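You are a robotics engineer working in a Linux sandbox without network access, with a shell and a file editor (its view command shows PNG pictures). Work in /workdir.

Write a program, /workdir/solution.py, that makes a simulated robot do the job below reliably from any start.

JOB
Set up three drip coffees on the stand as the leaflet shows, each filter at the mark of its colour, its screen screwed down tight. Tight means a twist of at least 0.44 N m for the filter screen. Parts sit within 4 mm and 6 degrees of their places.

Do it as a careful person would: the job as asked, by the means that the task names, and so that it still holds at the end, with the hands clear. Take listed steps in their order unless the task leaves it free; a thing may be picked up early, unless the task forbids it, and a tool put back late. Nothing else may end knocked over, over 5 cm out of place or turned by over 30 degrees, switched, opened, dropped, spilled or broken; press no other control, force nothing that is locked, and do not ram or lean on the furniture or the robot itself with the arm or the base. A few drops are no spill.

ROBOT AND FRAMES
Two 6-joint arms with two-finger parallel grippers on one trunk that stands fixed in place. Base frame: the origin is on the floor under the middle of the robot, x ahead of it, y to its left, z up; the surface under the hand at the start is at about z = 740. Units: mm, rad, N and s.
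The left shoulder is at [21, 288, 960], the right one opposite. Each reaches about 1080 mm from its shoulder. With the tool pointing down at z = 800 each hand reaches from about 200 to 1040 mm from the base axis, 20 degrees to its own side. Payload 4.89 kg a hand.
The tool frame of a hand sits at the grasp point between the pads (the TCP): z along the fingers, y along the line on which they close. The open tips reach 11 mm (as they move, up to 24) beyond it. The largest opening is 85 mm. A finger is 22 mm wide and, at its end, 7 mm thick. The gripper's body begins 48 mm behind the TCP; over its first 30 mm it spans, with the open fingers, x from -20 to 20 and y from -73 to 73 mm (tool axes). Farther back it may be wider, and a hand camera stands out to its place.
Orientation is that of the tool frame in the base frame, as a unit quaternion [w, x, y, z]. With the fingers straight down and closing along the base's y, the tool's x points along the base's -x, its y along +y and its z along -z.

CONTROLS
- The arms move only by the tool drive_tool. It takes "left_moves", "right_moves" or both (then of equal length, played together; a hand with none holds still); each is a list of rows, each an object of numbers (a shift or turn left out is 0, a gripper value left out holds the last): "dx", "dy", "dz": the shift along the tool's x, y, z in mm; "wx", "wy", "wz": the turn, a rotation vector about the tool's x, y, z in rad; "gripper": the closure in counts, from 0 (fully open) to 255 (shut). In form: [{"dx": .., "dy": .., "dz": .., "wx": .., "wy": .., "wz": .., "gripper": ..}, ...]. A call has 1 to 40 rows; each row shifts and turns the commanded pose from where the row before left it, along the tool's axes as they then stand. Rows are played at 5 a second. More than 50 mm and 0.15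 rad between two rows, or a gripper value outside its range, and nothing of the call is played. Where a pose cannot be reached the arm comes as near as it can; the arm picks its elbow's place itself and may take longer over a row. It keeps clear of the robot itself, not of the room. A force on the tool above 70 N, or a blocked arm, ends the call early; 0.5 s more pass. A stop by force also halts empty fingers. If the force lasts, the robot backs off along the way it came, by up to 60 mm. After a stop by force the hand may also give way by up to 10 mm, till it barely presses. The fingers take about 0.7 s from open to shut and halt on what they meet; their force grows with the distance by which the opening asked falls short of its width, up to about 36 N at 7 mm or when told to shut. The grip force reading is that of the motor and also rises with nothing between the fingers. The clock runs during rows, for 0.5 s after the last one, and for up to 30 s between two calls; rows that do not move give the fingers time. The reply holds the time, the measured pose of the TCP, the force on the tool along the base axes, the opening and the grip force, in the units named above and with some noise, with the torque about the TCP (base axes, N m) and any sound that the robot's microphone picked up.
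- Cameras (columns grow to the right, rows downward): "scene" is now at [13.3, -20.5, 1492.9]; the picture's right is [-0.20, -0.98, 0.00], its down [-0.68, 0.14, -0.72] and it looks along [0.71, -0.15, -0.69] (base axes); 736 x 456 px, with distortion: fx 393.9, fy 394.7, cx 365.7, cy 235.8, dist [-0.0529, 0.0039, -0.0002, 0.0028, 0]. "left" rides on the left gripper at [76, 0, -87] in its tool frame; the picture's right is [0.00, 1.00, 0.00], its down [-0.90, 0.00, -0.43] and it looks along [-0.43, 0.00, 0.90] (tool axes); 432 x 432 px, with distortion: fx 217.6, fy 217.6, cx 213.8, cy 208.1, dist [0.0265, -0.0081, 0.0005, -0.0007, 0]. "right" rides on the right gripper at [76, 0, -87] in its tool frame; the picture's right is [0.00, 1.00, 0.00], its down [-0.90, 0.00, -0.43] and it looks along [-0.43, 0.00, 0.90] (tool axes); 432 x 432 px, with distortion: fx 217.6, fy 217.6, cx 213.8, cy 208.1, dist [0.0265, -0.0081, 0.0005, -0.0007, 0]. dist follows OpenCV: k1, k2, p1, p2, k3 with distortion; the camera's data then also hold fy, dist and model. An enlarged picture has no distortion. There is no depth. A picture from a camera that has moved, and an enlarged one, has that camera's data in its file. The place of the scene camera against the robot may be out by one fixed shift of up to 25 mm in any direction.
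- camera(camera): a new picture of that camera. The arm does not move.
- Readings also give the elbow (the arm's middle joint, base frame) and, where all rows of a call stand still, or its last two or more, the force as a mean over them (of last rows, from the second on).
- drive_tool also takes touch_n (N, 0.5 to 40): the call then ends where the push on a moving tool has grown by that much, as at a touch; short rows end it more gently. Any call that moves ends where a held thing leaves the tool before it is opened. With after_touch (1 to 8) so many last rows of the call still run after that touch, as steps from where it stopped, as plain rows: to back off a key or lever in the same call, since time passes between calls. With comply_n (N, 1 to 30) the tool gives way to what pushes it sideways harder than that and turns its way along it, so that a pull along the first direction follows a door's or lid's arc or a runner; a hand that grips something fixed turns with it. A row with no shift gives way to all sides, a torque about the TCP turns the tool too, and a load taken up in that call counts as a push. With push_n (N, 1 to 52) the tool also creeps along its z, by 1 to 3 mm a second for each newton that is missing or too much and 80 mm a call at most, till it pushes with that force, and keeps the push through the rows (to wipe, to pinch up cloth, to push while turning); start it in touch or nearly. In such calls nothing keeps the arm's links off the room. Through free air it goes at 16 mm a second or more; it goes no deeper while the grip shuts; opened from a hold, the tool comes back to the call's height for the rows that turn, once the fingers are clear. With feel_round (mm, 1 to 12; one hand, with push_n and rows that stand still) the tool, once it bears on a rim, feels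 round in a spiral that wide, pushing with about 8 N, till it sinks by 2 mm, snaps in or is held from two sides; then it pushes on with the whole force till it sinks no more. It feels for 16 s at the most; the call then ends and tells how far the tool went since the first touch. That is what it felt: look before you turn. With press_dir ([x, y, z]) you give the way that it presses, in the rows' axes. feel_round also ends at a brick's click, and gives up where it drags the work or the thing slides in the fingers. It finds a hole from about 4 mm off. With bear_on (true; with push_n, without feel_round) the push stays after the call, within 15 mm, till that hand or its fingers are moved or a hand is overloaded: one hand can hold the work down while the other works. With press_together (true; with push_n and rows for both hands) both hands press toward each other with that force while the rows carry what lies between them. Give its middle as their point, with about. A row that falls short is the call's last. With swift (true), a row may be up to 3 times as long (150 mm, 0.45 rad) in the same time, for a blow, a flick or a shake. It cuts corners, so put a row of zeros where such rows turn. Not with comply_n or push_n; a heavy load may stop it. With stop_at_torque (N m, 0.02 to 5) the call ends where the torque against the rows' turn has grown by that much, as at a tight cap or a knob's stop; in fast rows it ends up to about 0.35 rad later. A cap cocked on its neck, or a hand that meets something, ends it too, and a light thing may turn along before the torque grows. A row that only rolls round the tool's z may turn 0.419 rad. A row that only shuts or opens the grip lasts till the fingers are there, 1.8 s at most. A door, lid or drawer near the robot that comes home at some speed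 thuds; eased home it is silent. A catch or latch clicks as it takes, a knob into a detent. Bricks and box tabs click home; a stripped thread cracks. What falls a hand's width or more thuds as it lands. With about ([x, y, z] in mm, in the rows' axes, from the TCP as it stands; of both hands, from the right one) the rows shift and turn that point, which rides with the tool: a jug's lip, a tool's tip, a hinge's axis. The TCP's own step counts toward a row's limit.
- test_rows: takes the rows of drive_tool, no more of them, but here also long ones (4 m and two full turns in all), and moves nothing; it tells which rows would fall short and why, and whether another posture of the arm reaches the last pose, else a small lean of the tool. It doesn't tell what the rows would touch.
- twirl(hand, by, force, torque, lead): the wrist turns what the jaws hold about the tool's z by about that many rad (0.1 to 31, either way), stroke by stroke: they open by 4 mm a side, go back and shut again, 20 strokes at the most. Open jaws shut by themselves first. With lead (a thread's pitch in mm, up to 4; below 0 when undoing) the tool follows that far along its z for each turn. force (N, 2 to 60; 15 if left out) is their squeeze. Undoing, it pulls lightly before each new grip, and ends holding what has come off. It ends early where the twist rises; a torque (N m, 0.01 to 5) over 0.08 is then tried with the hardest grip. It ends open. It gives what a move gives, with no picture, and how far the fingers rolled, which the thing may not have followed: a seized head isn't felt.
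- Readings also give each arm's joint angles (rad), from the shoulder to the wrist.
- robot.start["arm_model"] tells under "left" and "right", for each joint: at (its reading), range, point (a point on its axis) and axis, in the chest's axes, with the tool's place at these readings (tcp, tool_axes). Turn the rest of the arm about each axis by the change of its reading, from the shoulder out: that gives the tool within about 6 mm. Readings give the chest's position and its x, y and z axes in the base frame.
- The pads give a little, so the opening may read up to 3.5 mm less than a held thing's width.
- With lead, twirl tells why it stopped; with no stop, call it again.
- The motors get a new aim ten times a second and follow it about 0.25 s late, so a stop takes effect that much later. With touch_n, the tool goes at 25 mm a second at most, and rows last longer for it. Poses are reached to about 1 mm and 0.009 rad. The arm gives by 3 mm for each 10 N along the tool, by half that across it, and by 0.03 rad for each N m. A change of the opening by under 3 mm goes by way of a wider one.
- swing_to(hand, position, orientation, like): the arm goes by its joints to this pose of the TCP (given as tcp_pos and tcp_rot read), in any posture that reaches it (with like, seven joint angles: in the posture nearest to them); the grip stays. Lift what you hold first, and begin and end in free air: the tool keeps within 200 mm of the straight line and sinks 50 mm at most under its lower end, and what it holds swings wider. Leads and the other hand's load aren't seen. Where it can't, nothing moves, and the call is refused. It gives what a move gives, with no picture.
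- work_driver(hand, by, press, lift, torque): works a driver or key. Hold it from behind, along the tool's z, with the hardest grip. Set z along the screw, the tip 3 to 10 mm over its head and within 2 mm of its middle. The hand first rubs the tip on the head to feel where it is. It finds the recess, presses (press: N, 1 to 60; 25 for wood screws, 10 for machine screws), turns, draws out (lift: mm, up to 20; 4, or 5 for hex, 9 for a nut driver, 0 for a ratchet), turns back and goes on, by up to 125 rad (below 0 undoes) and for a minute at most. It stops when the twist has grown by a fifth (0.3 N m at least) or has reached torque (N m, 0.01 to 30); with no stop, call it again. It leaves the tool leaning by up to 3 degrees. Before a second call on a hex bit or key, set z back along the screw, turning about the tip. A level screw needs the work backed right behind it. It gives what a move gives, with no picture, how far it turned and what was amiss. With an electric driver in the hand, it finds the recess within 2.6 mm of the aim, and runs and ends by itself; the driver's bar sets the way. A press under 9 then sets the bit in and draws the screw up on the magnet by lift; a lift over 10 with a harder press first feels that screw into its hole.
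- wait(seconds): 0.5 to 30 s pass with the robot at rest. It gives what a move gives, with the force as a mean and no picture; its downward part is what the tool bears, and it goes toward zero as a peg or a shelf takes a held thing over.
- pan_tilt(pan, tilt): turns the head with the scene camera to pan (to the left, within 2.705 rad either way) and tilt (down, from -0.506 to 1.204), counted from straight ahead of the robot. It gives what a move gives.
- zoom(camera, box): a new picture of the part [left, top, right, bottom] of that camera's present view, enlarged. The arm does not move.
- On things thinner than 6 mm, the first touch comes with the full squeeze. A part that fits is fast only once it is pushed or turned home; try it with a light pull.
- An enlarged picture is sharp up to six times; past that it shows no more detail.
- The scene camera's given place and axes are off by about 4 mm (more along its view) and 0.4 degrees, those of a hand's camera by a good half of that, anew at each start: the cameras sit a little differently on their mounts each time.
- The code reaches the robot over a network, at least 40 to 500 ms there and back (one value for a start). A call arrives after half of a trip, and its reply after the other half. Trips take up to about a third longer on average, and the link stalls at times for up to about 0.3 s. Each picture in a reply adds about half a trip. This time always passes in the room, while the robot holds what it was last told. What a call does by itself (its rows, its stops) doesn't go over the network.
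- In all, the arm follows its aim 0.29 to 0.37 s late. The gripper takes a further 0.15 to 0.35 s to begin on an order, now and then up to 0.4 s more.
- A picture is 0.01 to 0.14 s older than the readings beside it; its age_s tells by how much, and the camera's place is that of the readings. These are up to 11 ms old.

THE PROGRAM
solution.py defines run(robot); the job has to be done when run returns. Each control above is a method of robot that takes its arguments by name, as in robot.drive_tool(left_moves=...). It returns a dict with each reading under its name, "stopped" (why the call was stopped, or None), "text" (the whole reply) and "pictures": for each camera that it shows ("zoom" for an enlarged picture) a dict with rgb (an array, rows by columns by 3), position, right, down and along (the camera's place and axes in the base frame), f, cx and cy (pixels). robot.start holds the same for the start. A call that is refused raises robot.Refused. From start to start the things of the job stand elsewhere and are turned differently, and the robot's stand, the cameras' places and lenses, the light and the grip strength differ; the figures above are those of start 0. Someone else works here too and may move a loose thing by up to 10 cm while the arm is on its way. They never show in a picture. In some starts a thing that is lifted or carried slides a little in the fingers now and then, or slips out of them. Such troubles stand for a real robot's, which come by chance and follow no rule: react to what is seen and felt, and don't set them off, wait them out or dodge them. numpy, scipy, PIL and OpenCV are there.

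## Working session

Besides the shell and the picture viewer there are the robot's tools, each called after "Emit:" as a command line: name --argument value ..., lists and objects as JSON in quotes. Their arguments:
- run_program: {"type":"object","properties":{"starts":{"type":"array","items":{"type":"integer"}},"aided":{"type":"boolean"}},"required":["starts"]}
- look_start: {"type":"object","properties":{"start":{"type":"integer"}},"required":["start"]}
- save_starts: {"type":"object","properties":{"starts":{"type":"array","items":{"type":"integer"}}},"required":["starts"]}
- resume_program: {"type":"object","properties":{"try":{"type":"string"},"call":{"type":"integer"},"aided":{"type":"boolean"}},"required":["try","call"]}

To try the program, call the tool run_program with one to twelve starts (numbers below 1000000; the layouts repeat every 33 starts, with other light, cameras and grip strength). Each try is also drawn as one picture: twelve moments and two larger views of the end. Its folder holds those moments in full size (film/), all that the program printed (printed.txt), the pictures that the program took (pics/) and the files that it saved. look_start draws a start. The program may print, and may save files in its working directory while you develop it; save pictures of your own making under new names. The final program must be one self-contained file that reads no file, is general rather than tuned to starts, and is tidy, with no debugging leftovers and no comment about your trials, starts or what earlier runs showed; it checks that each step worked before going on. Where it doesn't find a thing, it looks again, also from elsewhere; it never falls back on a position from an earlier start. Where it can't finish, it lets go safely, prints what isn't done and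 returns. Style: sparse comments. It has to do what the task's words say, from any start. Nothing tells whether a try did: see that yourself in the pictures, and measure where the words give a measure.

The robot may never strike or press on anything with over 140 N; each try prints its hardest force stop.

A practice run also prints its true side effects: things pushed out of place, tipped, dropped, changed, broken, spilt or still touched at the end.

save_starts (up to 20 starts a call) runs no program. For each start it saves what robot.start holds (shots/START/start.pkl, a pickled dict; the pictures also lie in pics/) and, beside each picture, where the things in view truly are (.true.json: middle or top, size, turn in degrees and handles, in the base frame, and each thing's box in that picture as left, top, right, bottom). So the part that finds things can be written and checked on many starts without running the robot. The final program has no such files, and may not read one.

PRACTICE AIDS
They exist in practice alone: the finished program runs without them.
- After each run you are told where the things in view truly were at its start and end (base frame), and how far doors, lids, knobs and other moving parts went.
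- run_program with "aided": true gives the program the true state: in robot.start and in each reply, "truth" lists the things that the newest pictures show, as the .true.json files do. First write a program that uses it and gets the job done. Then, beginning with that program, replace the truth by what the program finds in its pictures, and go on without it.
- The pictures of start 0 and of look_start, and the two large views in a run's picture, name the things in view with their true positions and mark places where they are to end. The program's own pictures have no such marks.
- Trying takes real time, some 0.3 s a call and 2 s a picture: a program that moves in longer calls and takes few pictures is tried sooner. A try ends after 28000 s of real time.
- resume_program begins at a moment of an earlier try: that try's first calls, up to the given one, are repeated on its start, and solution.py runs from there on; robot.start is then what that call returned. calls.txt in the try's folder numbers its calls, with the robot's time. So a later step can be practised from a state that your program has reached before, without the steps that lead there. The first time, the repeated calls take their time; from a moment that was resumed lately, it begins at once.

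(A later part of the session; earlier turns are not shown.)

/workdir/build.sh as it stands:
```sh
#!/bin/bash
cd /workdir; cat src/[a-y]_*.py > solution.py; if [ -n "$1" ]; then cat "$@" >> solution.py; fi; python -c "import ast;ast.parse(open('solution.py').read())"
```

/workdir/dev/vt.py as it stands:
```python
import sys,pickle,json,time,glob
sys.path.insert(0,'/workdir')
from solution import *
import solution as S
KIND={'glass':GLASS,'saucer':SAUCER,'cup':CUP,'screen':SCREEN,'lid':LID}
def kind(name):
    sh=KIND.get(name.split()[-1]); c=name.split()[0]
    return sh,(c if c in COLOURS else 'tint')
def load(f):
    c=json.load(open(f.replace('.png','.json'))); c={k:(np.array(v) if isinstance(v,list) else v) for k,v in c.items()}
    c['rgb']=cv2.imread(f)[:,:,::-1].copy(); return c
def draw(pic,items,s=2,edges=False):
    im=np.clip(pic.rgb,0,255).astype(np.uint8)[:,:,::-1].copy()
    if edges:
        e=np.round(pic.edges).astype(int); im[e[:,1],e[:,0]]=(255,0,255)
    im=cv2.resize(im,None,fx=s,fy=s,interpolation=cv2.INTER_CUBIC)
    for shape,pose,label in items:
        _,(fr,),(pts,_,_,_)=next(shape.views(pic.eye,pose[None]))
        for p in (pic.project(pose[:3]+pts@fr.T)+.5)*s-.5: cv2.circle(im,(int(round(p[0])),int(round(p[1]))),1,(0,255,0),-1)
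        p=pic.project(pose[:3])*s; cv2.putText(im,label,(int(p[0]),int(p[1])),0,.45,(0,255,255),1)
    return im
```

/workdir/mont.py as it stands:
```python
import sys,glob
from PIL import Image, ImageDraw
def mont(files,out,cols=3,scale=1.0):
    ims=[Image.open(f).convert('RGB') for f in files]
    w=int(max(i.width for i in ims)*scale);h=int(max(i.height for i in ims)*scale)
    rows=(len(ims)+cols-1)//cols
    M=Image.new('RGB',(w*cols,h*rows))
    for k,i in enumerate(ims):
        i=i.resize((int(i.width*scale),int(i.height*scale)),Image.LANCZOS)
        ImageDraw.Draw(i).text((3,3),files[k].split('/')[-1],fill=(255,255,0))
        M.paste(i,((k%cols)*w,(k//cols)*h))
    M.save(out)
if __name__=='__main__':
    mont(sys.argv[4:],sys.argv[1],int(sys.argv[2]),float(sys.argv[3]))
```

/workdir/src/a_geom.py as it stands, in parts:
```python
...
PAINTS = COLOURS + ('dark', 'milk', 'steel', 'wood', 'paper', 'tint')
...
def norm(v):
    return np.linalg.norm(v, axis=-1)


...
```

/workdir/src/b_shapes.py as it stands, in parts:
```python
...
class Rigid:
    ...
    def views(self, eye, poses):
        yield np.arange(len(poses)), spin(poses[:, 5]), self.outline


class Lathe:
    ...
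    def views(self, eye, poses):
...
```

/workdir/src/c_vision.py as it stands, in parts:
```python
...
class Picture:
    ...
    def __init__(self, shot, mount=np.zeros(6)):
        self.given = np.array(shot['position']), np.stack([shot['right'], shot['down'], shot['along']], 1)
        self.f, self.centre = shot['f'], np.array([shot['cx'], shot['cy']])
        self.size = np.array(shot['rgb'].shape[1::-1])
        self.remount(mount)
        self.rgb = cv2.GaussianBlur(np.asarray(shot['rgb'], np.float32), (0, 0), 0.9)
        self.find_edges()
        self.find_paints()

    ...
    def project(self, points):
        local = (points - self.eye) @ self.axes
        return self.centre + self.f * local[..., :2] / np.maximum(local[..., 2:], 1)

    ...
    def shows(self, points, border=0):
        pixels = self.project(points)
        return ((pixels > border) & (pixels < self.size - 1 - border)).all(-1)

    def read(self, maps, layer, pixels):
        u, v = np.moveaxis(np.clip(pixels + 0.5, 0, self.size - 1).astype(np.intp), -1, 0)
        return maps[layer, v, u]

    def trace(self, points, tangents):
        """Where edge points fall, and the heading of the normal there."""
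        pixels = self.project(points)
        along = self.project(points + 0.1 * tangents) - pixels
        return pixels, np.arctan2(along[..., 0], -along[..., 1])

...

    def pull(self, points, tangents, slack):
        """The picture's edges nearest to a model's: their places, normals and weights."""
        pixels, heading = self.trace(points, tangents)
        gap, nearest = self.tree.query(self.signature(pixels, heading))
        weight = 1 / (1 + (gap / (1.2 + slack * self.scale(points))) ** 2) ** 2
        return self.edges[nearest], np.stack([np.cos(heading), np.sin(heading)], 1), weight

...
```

View /workdir/pics/t0_1.png

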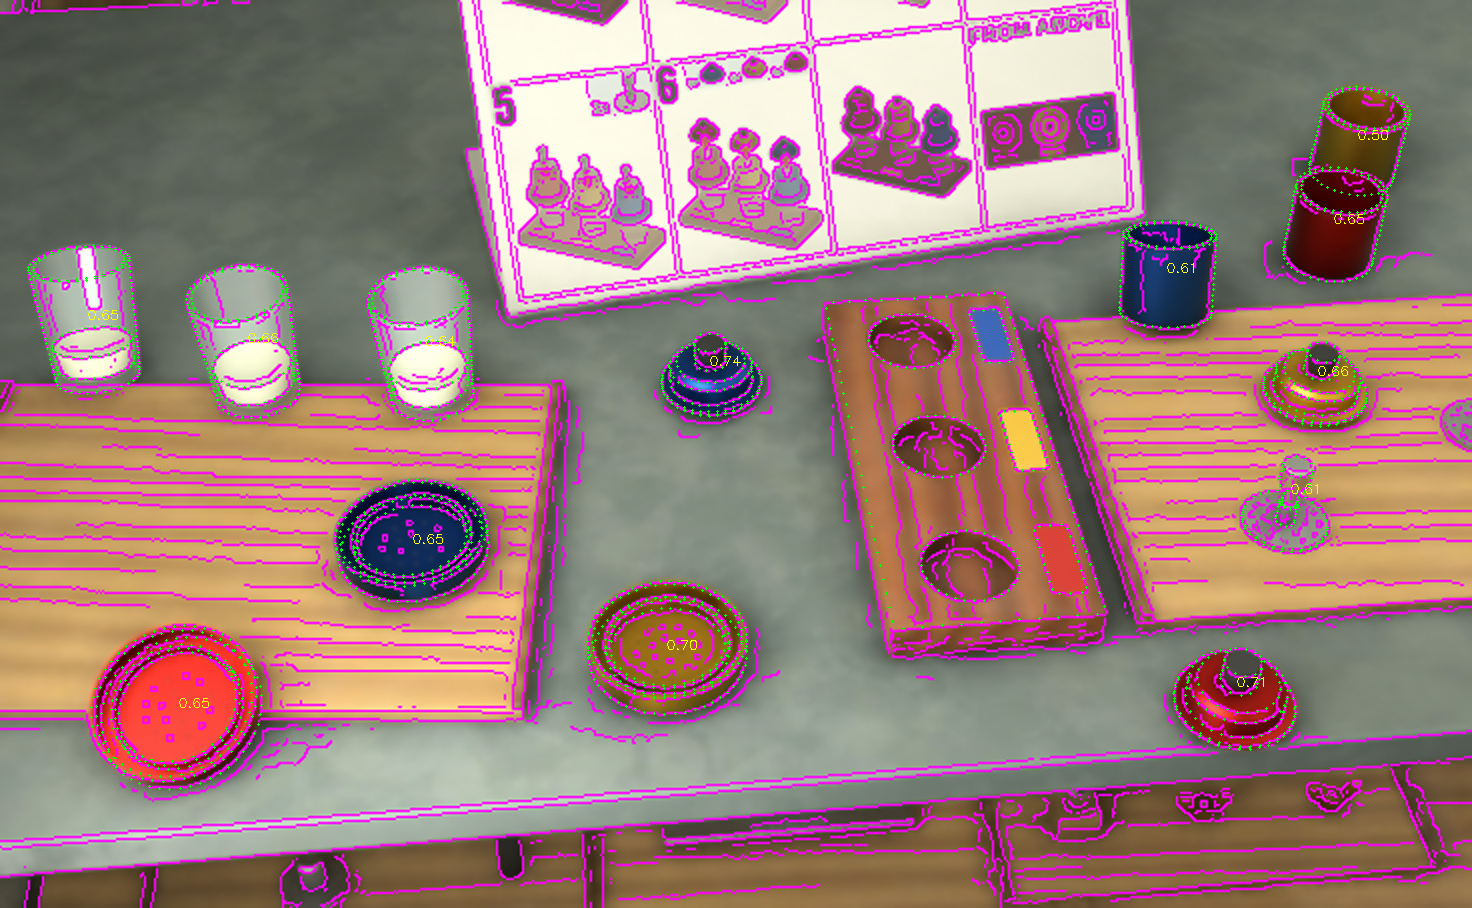

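```bash
cd /workdir; python -m cProfile -s tottime dev/t1.py 1 | cut -c1-130 | head -75
```

```text
1 0 OK  glass tint 0.64 [14. 19.  6.] 1 0
1 0 OK  glass tint 0.6 [ 7. 13.  5.] 1 0
1 0 OK  glass tint 0.59 [22. 20. -2.] 1 0
1 0 OK  glass tint 0.34 [21. 17.  5.] 14 0
1 0 OK  saucer red 0.64 [16. 17. -2.] 2 0
1 0 OK  saucer red 0.32 [ 7.  5. -2.] 13 0
1 0 OK  saucer gold 0.7 [18. 15. -2.] 2 0
1 0 OK  saucer gold 0.3 [ 2.  1. -2.] 22 0
1 0 OK  saucer blue 0.69 [10. 17.  2.] 5 7
1 0 OK  saucer blue 0.26 [-7. 15.  3.] 8 7
time 0.22 20.22 0.0
1 1 OK  glass tint 0.61 [ 6. 12.  5.] 2 0
1 1 OK  saucer red 0.67 [16. 17. -2.] 2 0
1 1 OK  saucer gold 0.7 [18. 15. -2.] 2 0
1 1 OK  cup red 0.72 [17.  4. -0.] 12 12
1 1 OK  cup gold 0.5 [11.  8.  4.] 1 0
1 1 OK  cup blue 0.68 [21.  4. -3.] 1 0
1 1 OK  screen tint 0.65 [15.  6. -3.] 1 0
1 1 OK  screen tint 0.63 [15.  5. -3.] 1 0
1 1 OK  screen tint 0.62 [16.  6. -3.] 1 0
1 1 OK  lid red 0.75 [13.  3. -3.] 0 0
1 1 OK  lid blue 0.74 [10.  7.  0.] 14 14
stand 0.6840170689180718 [ 8.3957e+02 -5.7330e+01  7.5200e+02  0.0000e+00 -0.0000e+00  6.8000e-01] [827.0, -67.0, 752.0] 39.0
time 0.18 21.02 3.49
1 2 OK  cup red 0.72 [17.  4. -1.] 12 12
1 2 OK  cup gold 0.53 [11.  8.  4.] 0 0
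1 2 OK  cup blue 0.68 [21.  4. -3.] 1 0
1 2 OK  screen tint 0.63 [15.  6. -3.] 1 0
1 2 OK  screen tint 0.67 [15.  5. -3.] 0 0
1 2 OK  screen tint 0.6 [15.  5. -3.] 2 0
1 2 OK  lid red 0.74 [13.  3. -3.] 0 0
1 2 OK  lid gold 0.68 [6. 7. 5.] 0 0
1 2 OK  lid blue 0.73 [10.  7.  0.] 14 14
time 0.13 16.16 0.0
         2850197 function calls (2833905 primitive calls) in 63.069 seconds

   Ordered by: internal time

   ncalls  tottime  percall  cumtime  percall filename:lineno(function)
    19307   27.910    0.001   27.910    0.001 solution.py:255(project)
      351    6.623    0.019   35.891    0.102 solution.py:291(edge_match)
     9550    4.440    0.000    4.440    0.000 _methods.py:98(_clip)
      139    4.150    0.030   19.547    0.141 solution.py:283(paint_match)
     5922    2.434    0.000    7.519    0.001 solution.py:267(read)
    72847    1.638    0.000    1.638    0.000 {method 'reduce' of 'numpy.ufunc' objects}
     4658    1.400    0.000   19.763    0.004 solution.py:271(trace)
    41873    1.204    0.000    2.353    0.000 _linalg.py:2623(norm)
      728    1.191    0.002    2.580    0.004 solution.py:123(in_sight)
     8542    0.761    0.000    8.833    0.001 solution.py:153(views)
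     1728    0.721    0.000    1.430    0.001 solution.py:299(pull)
    63180    0.521    0.000    0.776    0.000 numeric.py:1420(normalize_axis_tuple)
     8555    0.500    0.000    1.603    0.000 numeric.py:1556(cross)
      364    0.496    0.001    5.662    0.016 solution.py:129(outline)
    30606    0.461    0.000    0.461    0.000 {method 'astype' of 'numpy.ndarray' objects}
     3559    0.397    0.000    0.467    0.000 _index_tricks_impl.py:344(__getitem__)
    31590    0.366    0.000    1.307    0.000 numeric.py:1482(moveaxis)
      288    0.359    0.001    4.372    0.015 solution.py:306(fit)
    27013    0.336    0.000    1.152    0.000 solution.py:27(unit)
    14186    0.315    0.000    0.352    0.000 shape_base.py:380(stack)
     8595    0.300    0.000    0.580    0.000 solution.py:66(ring)
     4691    0.288    0.000    0.288    0.000 solution.py:259(scale)
     6412    0.273    0.000    7.896    0.001 solution.py:277(batches)
        3    0.237    0.079    0.237    0.079 {imwrite}
     2248    0.232    0.000    0.245    0.000 solution.py:35(turn)
     4699    0.194    0.000    0.650    0.000 solution.py:82(line_edges)
        3    0.151    0.050    0.372    0.124 solution.py:216(find_edges)
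       33    0.141    0.004    0.487    0.015 solution.py:263(shows)
340861/339551    0.140    0.000    0.141    0.000 {built-in method builtins.len}
     5922    0.138    0.000    0.427    0.000 _methods.py:117(_mean)
     2118    0.132    0.000    0.317    0.000 solution.py:164(axis_of)
   188641    0.126    0.000    0.126    0.000 {built-in method builtins.isinstance}
    41873    0.124    0.000    2.494    0.000 solution.py:23(norm)
    88/85    0.113    0.001    0.120    0.001 {built-in method _imp.create_dynamic}
     7200    0.106    0.000    0.106    0.000 {method 'round' of 'numpy.ndarray' objects}
     1728    0.095    0.000    0.249    0.000 solution.py:334(robust_step)
```

```bash
cd /workdir; python - <<'E'
import re
s=open('src/c_vision.py').read()
a=s.index("    def read(self"); b=s.index("    def pull(self")
new='''    def read(self, maps, layer, x, y):
        """Looks maps up at the slopes x, y from the camera's axis."""
        u, v = (np.clip(self.f * slope + (c + 0.5), 0, n - 1).astype(np.int32)
                for slope, c, n in zip((x, y), self.centre.tolist(), self.size.tolist()))
        return maps.ravel()[(layer * maps.shape[1] + v) * maps.shape[2] + u]

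    def batches(self, shape, poses):
        """For like poses: their numbers, middles and axes as the camera sees them, and the model's outline."""
        middles = np.float32((poses[:, :3] - self.eye) @ self.axes).T[..., None]
        for group, frames, outline in shape.views(self.eye, poses):
            frames = np.float32(self.axes.T @ frames).transpose(1, 0, 2)
            for i in range(0, len(group), 400):
                yield group[i:i + 400], middles[:, group[i:i + 400]], frames[:, i:i + 400], outline

    def paint_match(self, shape, poses, colour='tint'):
        match = np.zeros(len(poses))
        for batch, middle, frames, (_, _, spots, paints) in self.batches(shape, poses):
            layer = np.where(paints == PAINTS.index('tint'), PAINTS.index(colour), paints)
            x, y, z = middle + frames @ np.float32(spots.T)
            match[batch] = self.read(self.paints, layer, x / z, y / z).sum(1) / max(1, len(spots))
        return match

    def edge_match(self, shape, poses, slack):
        match = np.zeros(len(poses))
        for batch, middle, frames, (points, tangents, _, _) in self.batches(shape, poses):
            (x, y, z), (dx, dy, dz) = middle + frames @ np.float32(points.T), frames @ np.float32(tangents.T)
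            x, y = x / z, y / z
            layer = np.rint(np.arctan2(dx - x * dz, y * dz - dy) * (self.BINS / np.pi)).astype(np.int32)
            gap = self.read(self.gaps, layer % self.BINS, x, y) / (1.2 + slack * self.f / middle[2])
            match[batch] = np.maximum(0, 1 - gap * gap).mean(1)
        return match

'''
s=s[:a]+new+s[b:]
s=s.replace('''        pixels, heading = self.trace(points, tangents)
        gap, nearest''','''        pixels = self.project(points)
        along = self.project(points + 0.1 * tangents) - pixels
        heading = np.arctan2(along[:, 0], -along[:, 1])
        gap, nearest''').replace("self.f, self.centre = shot['f'],","self.f, self.centre = float(shot['f']),")
open('src/c_vision.py','w').write(s)
E
./build.sh; python dev/t1.py 2 3 | grep -v "OK.* 0\.[0-3][0-9]* " | cut -c1-100
python - <<'E'
import cv2,numpy as np
ims=[cv2.resize(cv2.imread(f'/workdir/runs/015_start{s}/pics/003_scene.png')[80:230,280:480],None,fx=4,fy=4,interpolation=cv2.INTER_CUBIC) for s in (0,3)]
cv2.imwrite('/workdir/pics/m1.png',np.hstack(ims))
E
```

```text
2 0 OK  glass tint 0.7 [-3. -4.  5.] 2 0
2 0 OK  glass tint 0.6 [-2. -1.  0.] 15 14
2 0 OK  saucer red 0.67 [-7. -5.  5.] 2 1
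2 0 OK  saucer gold 0.67 [ 2. -3. -2.] 1 0
2 0 OK  saucer blue 0.65 [-2. -2.  3.] 6 7
time 0.19 7.24 0.0
2 1 OK  glass tint 0.71 [-4. -4.  5.] 1 0
2 1 OK  glass tint 0.6 [ 4. -5. -2.] 2 0
2 1 OK  glass tint 0.51 [-2. -1.  0.] 15 14
2 1 OK  saucer red 0.68 [-7. -5.  5.] 1 1
2 1 OK  saucer gold 0.7 [ 1. -3. -2.] 1 0
2 1 OK  cup gold 0.66 [-5. -7.  4.] 0 0
2 1 OK  screen tint 0.71 [  4. -12.  -3.] 0 0
2 1 OK  lid gold 0.65 [-4. -9.  5.] 1 0
2 1 OK  lid blue 0.68 [  0. -12.  -3.] 1 0
stand 0.7108482312279282 [ 824.   -178.04  752.     -0.     -0.      4.71] [825.0, -170.0, 752.0] -9
time 0.19 4.54 1.03
2 2 OK  cup red 0.63 [ -0. -12.   4.] 3 0
2 2 OK  cup blue 0.71 [ -2. -15.   0.] 11 10
2 2 OK  screen tint 0.69 [  2. -17.  -3.] 0 0
2 2 OK  screen tint 0.68 [  2. -15.  -3.] 1 0
2 2 OK  screen tint 0.64 [  3. -12.  -3.] 0 0
2 2 OK  lid red 0.77 [-7. -9.  5.] 1 0
2 2 OK  lid gold 0.65 [-4. -9.  5.] 1 0
2 2 OK  lid blue 0.69 [  0. -12.  -3.] 1 0
time 0.14 3.98 0.0
3 0 OK  glass tint 0.64 [ 8.  4. -3.] 2 0
3 0 OK  glass tint 0.66 [-0.  1.  5.] 1 0
3 0 OK  saucer red 0.68 [ 5.  3. -2.] 0 0
3 0 OK  saucer gold 0.66 [ 5.  5. -2.] 0 0
3 0 OK  saucer blue 0.61 [0. 2. 2.] 6 6
time 0.17 3.34 0.0
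3 1 OK  glass tint 0.64 [ 8.  4. -3.] 2 0
3 1 OK  glass tint 0.64 [0. 1. 4.] 1 0
3 1 OK  glass tint 0.51 [0. 1. 4.] 2 0
3 1 OK  glass tint 0.46 [16.  7. -3.] 11 0
3 1 OK  saucer red 0.67 [ 5.  3. -2.] 1 0
3 1 OK  cup red 0.66 [ 1. -0.  4.] 1 0
3 1 OK  cup gold 0.61 [0. 1. 4.] 1 0
3 1 OK  cup blue 0.58 [ 3. -1.  4.] 1 0
3 1 OK  screen tint 0.58 [ 8. -5. -3.] 0 0
3 1 OK  screen tint 0.62 [ 7. -2. -3.] 1 0
3 1 OK  lid red 0.72 [ 6. -4. -3.] 1 0
3 1 OK  lid blue 0.71 [-2.  1.  5.] 1 0
stand 0.8380951285362244 [828.72 -69.06 752.    -0.    -0.     4.72] [825.0, -70.0, 752.0] -90.0
time 0.14 3.93 1.02
3 2 OK  cup red 0.66 [ 1. -0.  4.] 1 0
3 2 OK  cup blue 0.56 [ 2. -2.  4.] 1 0
3 2 OK  screen tint 0.67 [ 6. -5. -3.] 1 0
3 2 OK  screen tint 0.58 [ 7. -5. -3.] 2 0
3 2 OK  screen tint 0.66 [ 7. -2. -3.] 1 0
3 2 OK  lid red 0.68 [ 6. -4. -3.] 1 0
3 2 OK  lid gold 0.75 [-1. -2.  5.] 1 0
time 0.14 2.83 0.0
```

View /workdir/pics/m1.png

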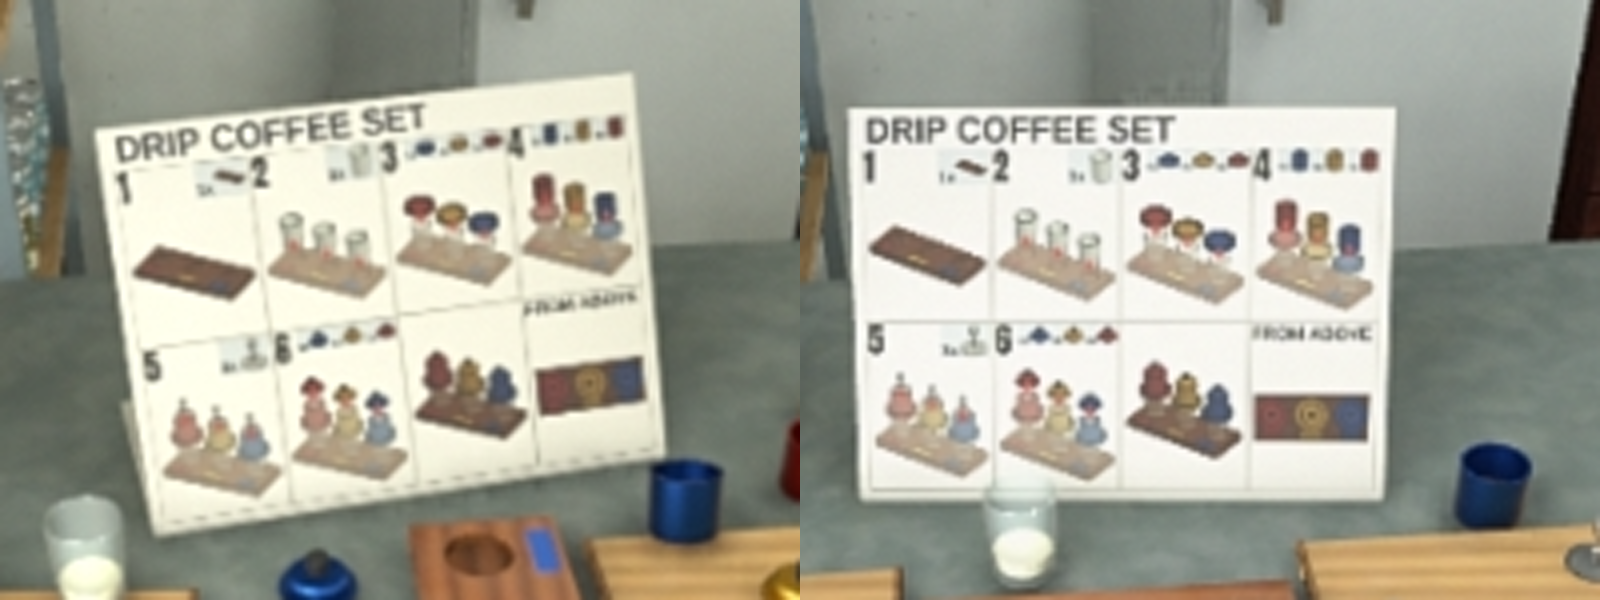

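```bash
cd /workdir; python - <<'E'
import pickle,numpy as np,cv2
from scipy.optimize import least_squares
def ray(k,u,v):
    K=np.array([[k['f'],0,k['cx']],[0,k['fy'],k['cy']],[0,0,1]])
    x,y=cv2.undistortPoints(np.array([[[u,v]]],float),K,k['dist'])[0,0]
    return k['right']*x+k['down']*y+k['along']
for s,off,C in((0,0,[(156,536),(665,456),(96,128),(634,73),(122,402)]),(3,800,[(860,499),(1385,498),(848,108),(1397,108)])):
    k=pickle.load(open(f'runs/015_start{s}/survey.pkl','rb'))[0][0]; e=k['position']
    D=[ray(k,280+(u-off+.5)/4-.5,80+(v+.5)/4-.5) for u,v in C]
    P=[e+d*(741-e[2])/d[2] for d in D]
    w=P[1]-P[0]
    r=least_squares(lambda t:e+D[3]*t[1]-(e+D[2]*t[0])-w,[1000,1000]); T=e+D[2]*r.x[0]
    print(np.round(P[:2]),np.linalg.norm(w),np.round(T-P[0]),np.round(P[4]-P[0]) if s==0 else '',r.fun)
E
grep -i -h "leaflet" runs/*/printed.txt | head -3 | cut -c1-300; grep -il "leaflet" shots/*/pics/*.true.json | head
```

```text
[[ 988.   39.  741.]
 [1053. -381.  741.]] 424.7742013676023 [148.  23. 267.] [191.  28.   0.] [-0.7592718  -0.1085924  -1.75564029]
[[1047.  120.  741.]
 [1006. -305.  741.]] 427.04700104088755 [151. -15. 265.]  [-0.52214898  0.05522834 -1.24401077]
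```

```bash
cd /workdir; python - <<'E'
import pickle,numpy as np,cv2
def rect(k,z=748):
    X,Y=np.meshgrid(np.arange(1300,500,-2.),np.arange(700,-850,-2.),indexing='ij')
    v=np.stack([X,Y,0*X+z],-1)-k['position']; R=np.stack([k['right'],k['down'],k['along']],1)
    K=np.array([[k['f'],0,k['cx']],[0,k['fy'],k['cy']],[0,0,1]])
    p=cv2.projectPoints((v@R).reshape(-1,3),np.zeros(3),np.zeros(3),K,k['dist'])[0].reshape(X.shape+(2,)).astype(np.float32)
    im=cv2.remap(k['rgb'][:,:,::-1].copy(),p[...,0],p[...,1],cv2.INTER_CUBIC)
    for x in range(600,1300,100): cv2.putText(im,str(x),(0,(1300-x)//2+4),0,.35,(0,255,255)); im[(1300-x)//2,30::10]=(0,255,255)
    for y in range(-800,700,100): cv2.putText(im,str(y),((700-y)//2-10,395),0,.35,(0,255,255)); im[::10,(700-y)//2]=(0,255,255)
    return im
ims=[rect(pickle.load(open(f'runs/015_start{s}/survey.pkl','rb'))[0][0]) for s in range(4)]
cv2.imwrite('pics/m1.png',np.vstack([np.hstack(ims[:2]),np.hstack(ims[2:])]))
E
```

```text
(no output)
```

View /workdir/pics/m1.png

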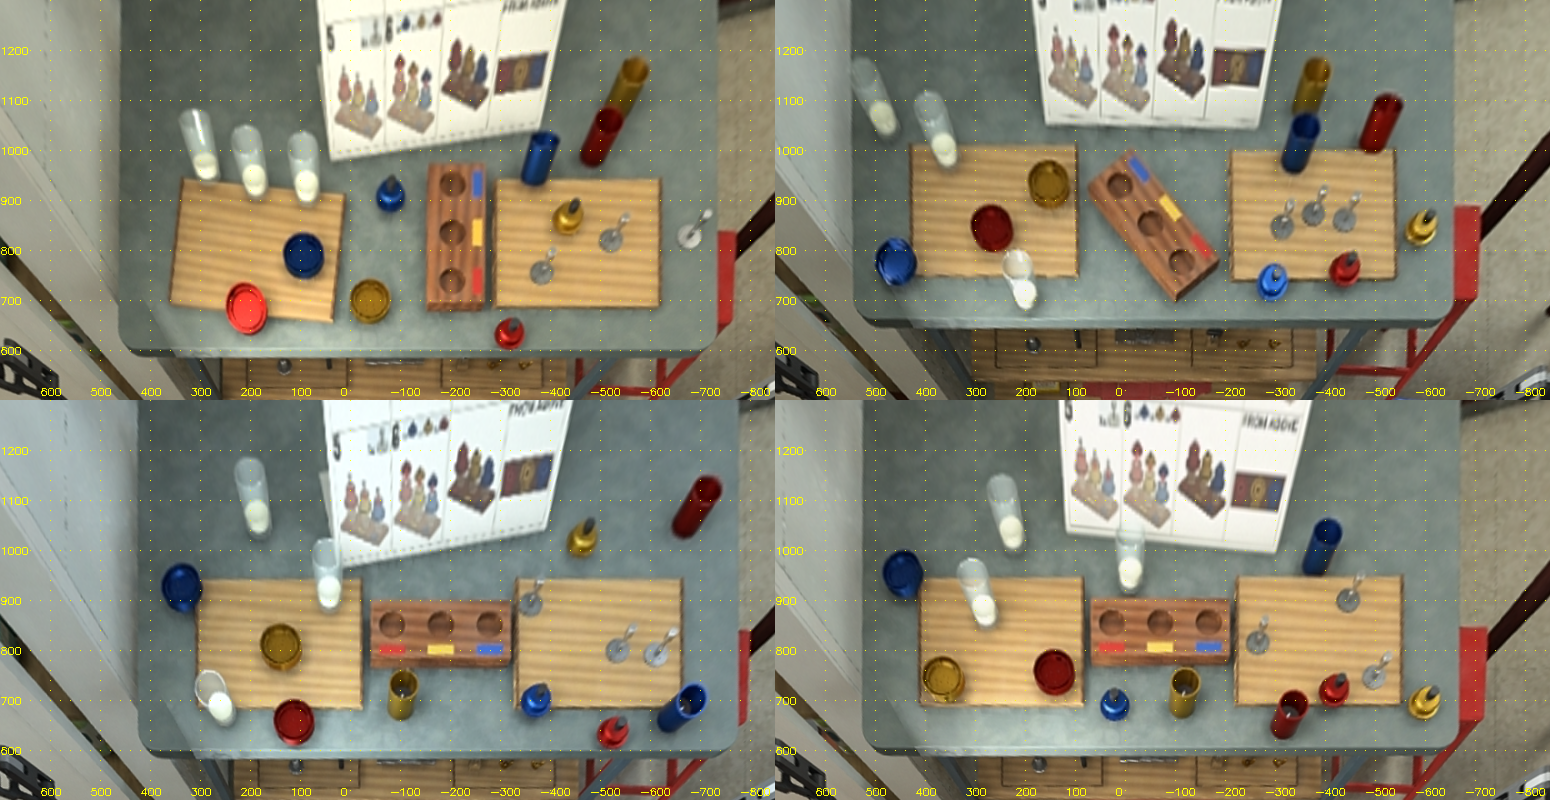

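```bash
cd /workdir; ls runs/008_start3/pics | grep png | tr '\n' ' '; python mont.py pics/m1.png 4 0.9 runs/008_start3/pics/{112,114,117}_*.png runs/004_start3/pics/{008,026,046,063}_*.png shots/0/pics/000_right.png; cat runs/008_start3/pics/114_*.json; tail -12 runs/008_start3/printed.txt | cut -c1-220
```

```text
109_scene.png 112_zoom.png 114_zoom.png 117_zoom.png 121_zoom.png 123_zoom.png {"position": [10.8, -17.3, 1488.3], "right": [-0.1761, -0.9844, 0.0], "down": [-0.7117, 0.1273, -0.6908], "along": [0.68, -0.1216, -0.723], "f": 904.3, "cx": 832.0, "cy": 262.9, "age_s": 0.032}right_tcp_pos: [833.9, -70.0, 902.0]
right_tcp_rot: [-0.002, -0.001, 1.0, -0.001]
right_ft_force: [0.5, -0.3, 0.3]
right_wrist_torque: [0.03, 0.01, 0.01]
right_opening: 24.2
right_finger_force: 0.1
right_joint angles: [0.267, 0.972, 0.0, 0.738, 1.707, 1.571, 0.265]
right_elbow: [396.3, -321.7, 1198.6]
left joints allow a turn about the tool's z of: [3.142, -2.793]
chest position: [0.0, -0.1, 960.0]
chest axes: [[1.0, 0.0, 0.0], [0.0, 1.0, 0.0], [0.0, 0.0, 1.0]]
head pan, tilt: [-0.176, 0.808]
```

View /workdir/pics/m1.png

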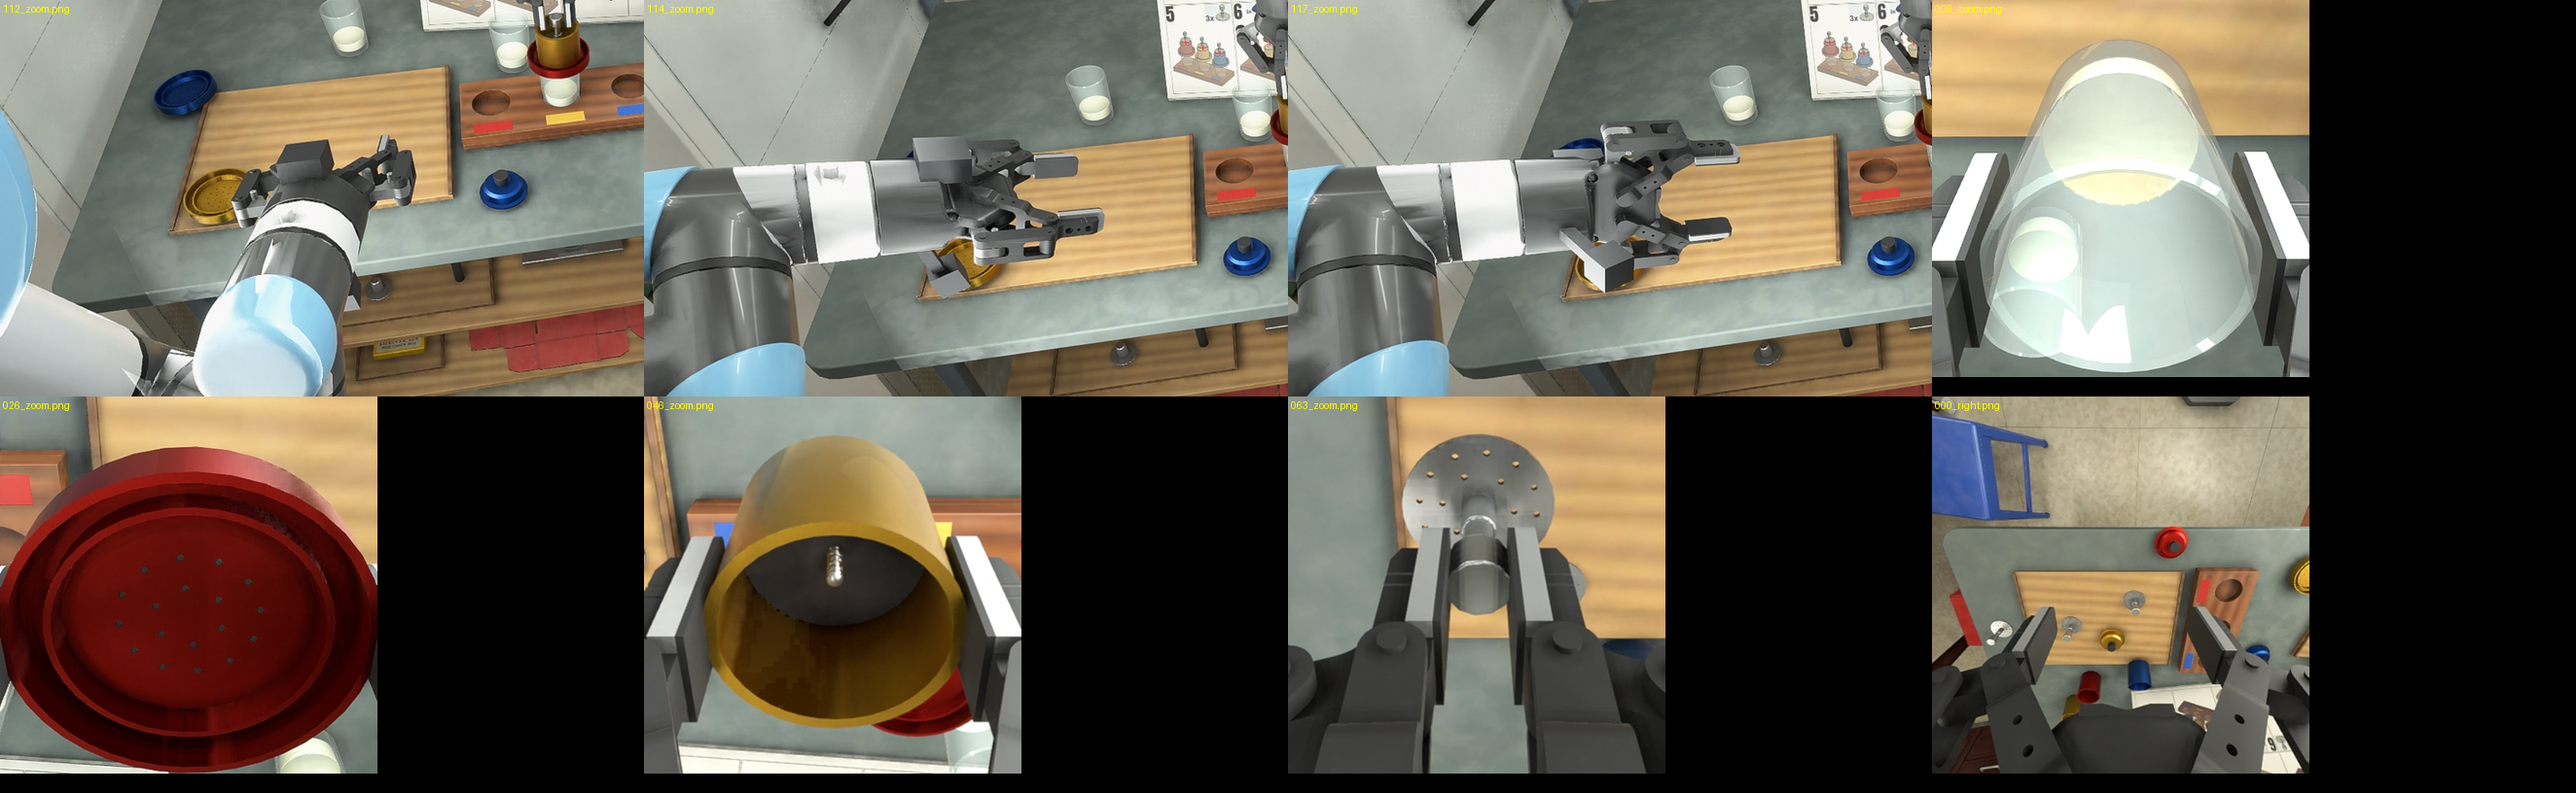

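```bash
cd /workdir; n=$(wc -l < dev/x0.py); for r in 012 013; do echo "== $r"; awk '/^def run/{f=1} f' runs/${r}_start3/solution.py; cut -c1-200 runs/${r}_start3/printed.txt | tail -32; done; tail -5 runs/013_start3/calls.txt | cut -c1-200
```

```text
== 012
def run(robot):
    B=Rob2(robot); h='right'; g='left'
    W=np.array([832.6,-69.6,870])
    def truth():
        B.cam('right'); print('    ',[(t['name'][-6:],t['centre'],t['yaw'],t['tilt']) for t in B.truth if np.hypot(*(np.array(t['centre'][:2])-W[:2]))<6][2:])
    def sweep(n=10,a=.06,**kw):
        out=[]
        for i in range(n):
            r=B.drive(h,[dict(wz=a)],**kw); out.append((round((r['right_wrist_torque'][2]-r['left_wrist_torque'][2])/2,2),r['right_opening'],r['right_ft_force'][2]))
            if extra(r): print(extra(r))
        B.sync(h); print(out, r['right_finger_force'],r['right_ft_force'],r['left_ft_force'],r['right_tcp_pos'])
    sweep(10,push_n=25); truth()
    sweep(10,push_n=33); truth()
    sweep(10,push_n=42); truth()
    sweep(10,push_n=52); truth()
    sweep(10,push_n=52); truth()
[(0.45, 15.6, 25.7), (0.4, 15.6, 24.4), (0.35, 15.6, 26.3), (0.3, 15.6, 24.0), (0.34, 15.1, 25.3), (0.46, 15.1, 25.9), (0.45, 15.1, 24.9), (0.52, 15.5, 25.3), (0.44, 15.5, 24.8), (0.42, 15.5, 24.0)] 4
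     [('er cup', [834.0, -68.0, 852.0], 137.0, 0), ('screen', [834.0, -68.0, 866.0], -41.0, 0)]
[(0.4, 15.5, 31.0), (0.38, 15.5, 32.0), (0.43, 15.5, 32.8), (0.41, 15.5, 33.3), (0.49, 15.5, 32.8), (0.47, 15.5, 31.9), (0.54, 15.5, 32.8), (0.52, 16.1, 31.1), (0.48, 16.1, 31.2), (0.43, 16.1, 33.3)] 
     [('er cup', [834.0, -68.0, 852.0], 136.0, 0), ('screen', [835.0, -68.0, 866.0], -43.0, 0)]
[(0.4, 16.1, 39.2), (0.36, 16.1, 41.1), (0.42, 16.1, 42.3), (0.45, 16.1, 42.5), (0.54, 16.1, 41.6), (0.58, 16.1, 41.3), (0.56, 16.7, 41.5), (0.53, 16.7, 41.4), (0.56, 16.7, 42.5), (0.48, 16.2, 41.0)] 
     [('er cup', [834.0, -69.0, 852.0], 136.0, 0), ('screen', [834.0, -69.0, 866.0], -44.0, 0)]
[(0.41, 16.2, 47.5), (0.41, 16.2, 50.6), (0.47, 16.2, 51.4), (0.55, 16.2, 51.4), (0.57, 16.2, 52.3), (0.6, 16.4, 49.9), (0.59, 16.4, 53.1), (0.56, 16.4, 52.1), (0.53, 16.4, 52.8), (0.47, 16.4, 52.2)] 
     [('er cup', [833.0, -68.0, 852.0], 136.0, 0), ('screen', [833.0, -68.0, 866.0], -45.0, 0)]
[(0.46, 16.1, 51.3), (0.55, 16.1, 53.5), (0.63, 16.1, 49.7), (0.66, 16.1, 51.9), (0.63, 16.3, 53.4), (0.6, 16.3, 50.8), (0.57, 16.3, 52.8), (0.53, 16.3, 51.7), (0.49, 16.3, 53.0), (0.48, 16.3, 52.8)] 
     [('er cup', [833.0, -67.0, 852.0], 136.0, 0), ('screen', [833.0, -67.0, 866.0], -46.0, 0)]
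== 013
def run(robot):
    B=Rob2(robot); h='right'; g='left'
    W=np.array([832.4,-69.8,870])
    def rel():
        B.cam('right'); T=[t['yaw'] for t in B.truth if np.hypot(*(np.array(t['centre'][:2])-W[:2]))<6][2:]; return (T[1]-T[0])%360
    def sweep(n=10,a=.06,look=False,**kw):
        out=[]
        for i in range(n):
            r=B.drive(h,[dict(wz=a)],**kw); out.append((round((r['right_wrist_torque'][2]-r['left_wrist_torque'][2])/2,2),r['right_ft_force'][2])+((rel(),) if look else ()))
            if extra(r): print(extra(r))
        B.sync(h); print(out, r['right_finger_force'],r['right_ft_force'],r['left_ft_force'],r['right_tcp_pos'])
    B.grip(h,198)
    B.move(h,[W[0],W[1],900],ori(180-10))
    B.fine(h,[W[0],W[1],899])
    B.move(h,[W[0],W[1],865],step=3,touch_n=6)
    B.move(h,B.cmd[h][0]+[0,0,1.5])
    B.grip(h,255)
    print(rel()); sweep(5); print(rel()); sweep(8,push_n=50); print(rel())
    B.move(h,[W[0],W[1],874])
    B.grip(h,198);B.move(h,[W[0],W[1],874],ori(170)); B.grip(h,255)
    sweep(8,.12); print(rel())
    sweep(26,.03,look=True)
    sweep(22,.03,look=True,push_n=35)
right grip 198 19.2 0.1 [0.0, -0.2, -0.4] 340.9
right move [832.  -69.9 899.4] err [-0.4 -0.1 -0.6] [-0.3  0.3  0.2] F [0.3, 0.1, -0.1] T [-0.01, -0.01, 0.0] open 19.2 t 346.2 []
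right move [832.  -70.  898.2] err [-0.4 -0.2 -0.8] [-0.3  0.3  0.1] F [0.5, -0.2, 0.3] T [0.04, 0.01, -0.04] open 19.2 t 347.1 []
  stopped stopped in row 12 (right hand): the force on the tool changed by as much as was asked; the commanded pose now lies on the row's line, as far along as the tool got
right move [832.5 -70.  872.2] err [ 0.1 -0.2  7.2] [-0.3  0.3  0.1] F [0.5, -0.1, 0.9] T [-0.01, 0.02, 0.01] open 19.2 t 350.2 ["stopped in row 12 (right hand): the force on the tool changed by as mu
right move [831.7 -69.8 873. ] err [-0.8  0.2 -0.7] [ 0.1 -0.  -0. ] F [1.0, 0.5, -1.0] T [0.03, -0.02, -0.02] open 19.2 t 351.1 []
right grip 255 15.5 44.7 [1.0, 1.5, -0.6] 352.4
336.0
[(0.04, -0.2), (0.05, -0.3), (0.06, 0.0), (0.03, 0.0), (0.06, 0.8)] 44.5 [1.1, 2.6, 0.8] [-0.7, -1.4, 2.7] [832.1, -69.6, 873.3]
319.0
[(0.05, 10.0), (0.04, 19.6), (0.05, 27.7), (0.06, 38.6), (0.04, 45.5), (0.07, 48.5), (0.03, 48.6), (0.05, 48.7)] 44.6 [-5.9, -1.2, 48.7] [3.9, -0.6, 0.4] [832.8, -69.3, 871.7]
295.0
right move [832.7 -69.3 871.7] err [ 0.3  0.5 -2.3] [ 0.1 -0.1  0. ] F [-5.8, -0.4, 45.7] T [-0.25, 0.15, 0.03] open 15.6 t 365.4 []
right grip 198 19.6 0.1 [-0.5, 0.1, 0.9] 367.5
right move [832.9 -69.2 871.6] err [ 0.5  0.6 -2.4] [ 0.1  0.2 -0.3] F [-5.5, -1.9, 43.7] T [-0.04, 0.17, -0.09] open 19.6 t 369.4 []
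right grip 255 15.3 42.4 [-5.1, -2.0, 44.3] 371.1
[(0.02, 44.3), (0.04, 44.0), (0.06, 44.2), (0.05, 44.1), (0.05, 43.8), (0.03, 44.1), (0.05, 44.0), (0.07, 43.5)] 42.3 [-3.8, -2.4, 43.5] [2.7, -0.5, -0.8] [832.9, -69.5, 871.6]
285.0
[(0.03, 43.3, 283.0), (0.06, 43.9, 281.0), (0.03, 44.5, 280.0), (0.03, 43.4, 278.0), (0.06, 44.4, 276.0), (0.06, 45.3, 275.0), (0.05, 44.6, 273.0), (0.05, 43.5, 271.0), (0.04, 44.2, 269.0), (0.06, 44.
[(0.03, 37.5, 239.0), (0.07, 35.3, 237.0), (0.03, 36.3, 235.0), (0.04, 36.2, 234.0), (0.06, 34.9, 232.0), (0.04, 35.7, 230.0), (0.06, 35.4, 228.0), (0.04, 35.1, 227.0), (0.06, 35.3, 225.0), (0.05, 35.
301 425.0 s camera
302 426.0 s drive_tool
303 426.0 s camera
304 427.0 s drive_tool
305 427.0 s camera
```

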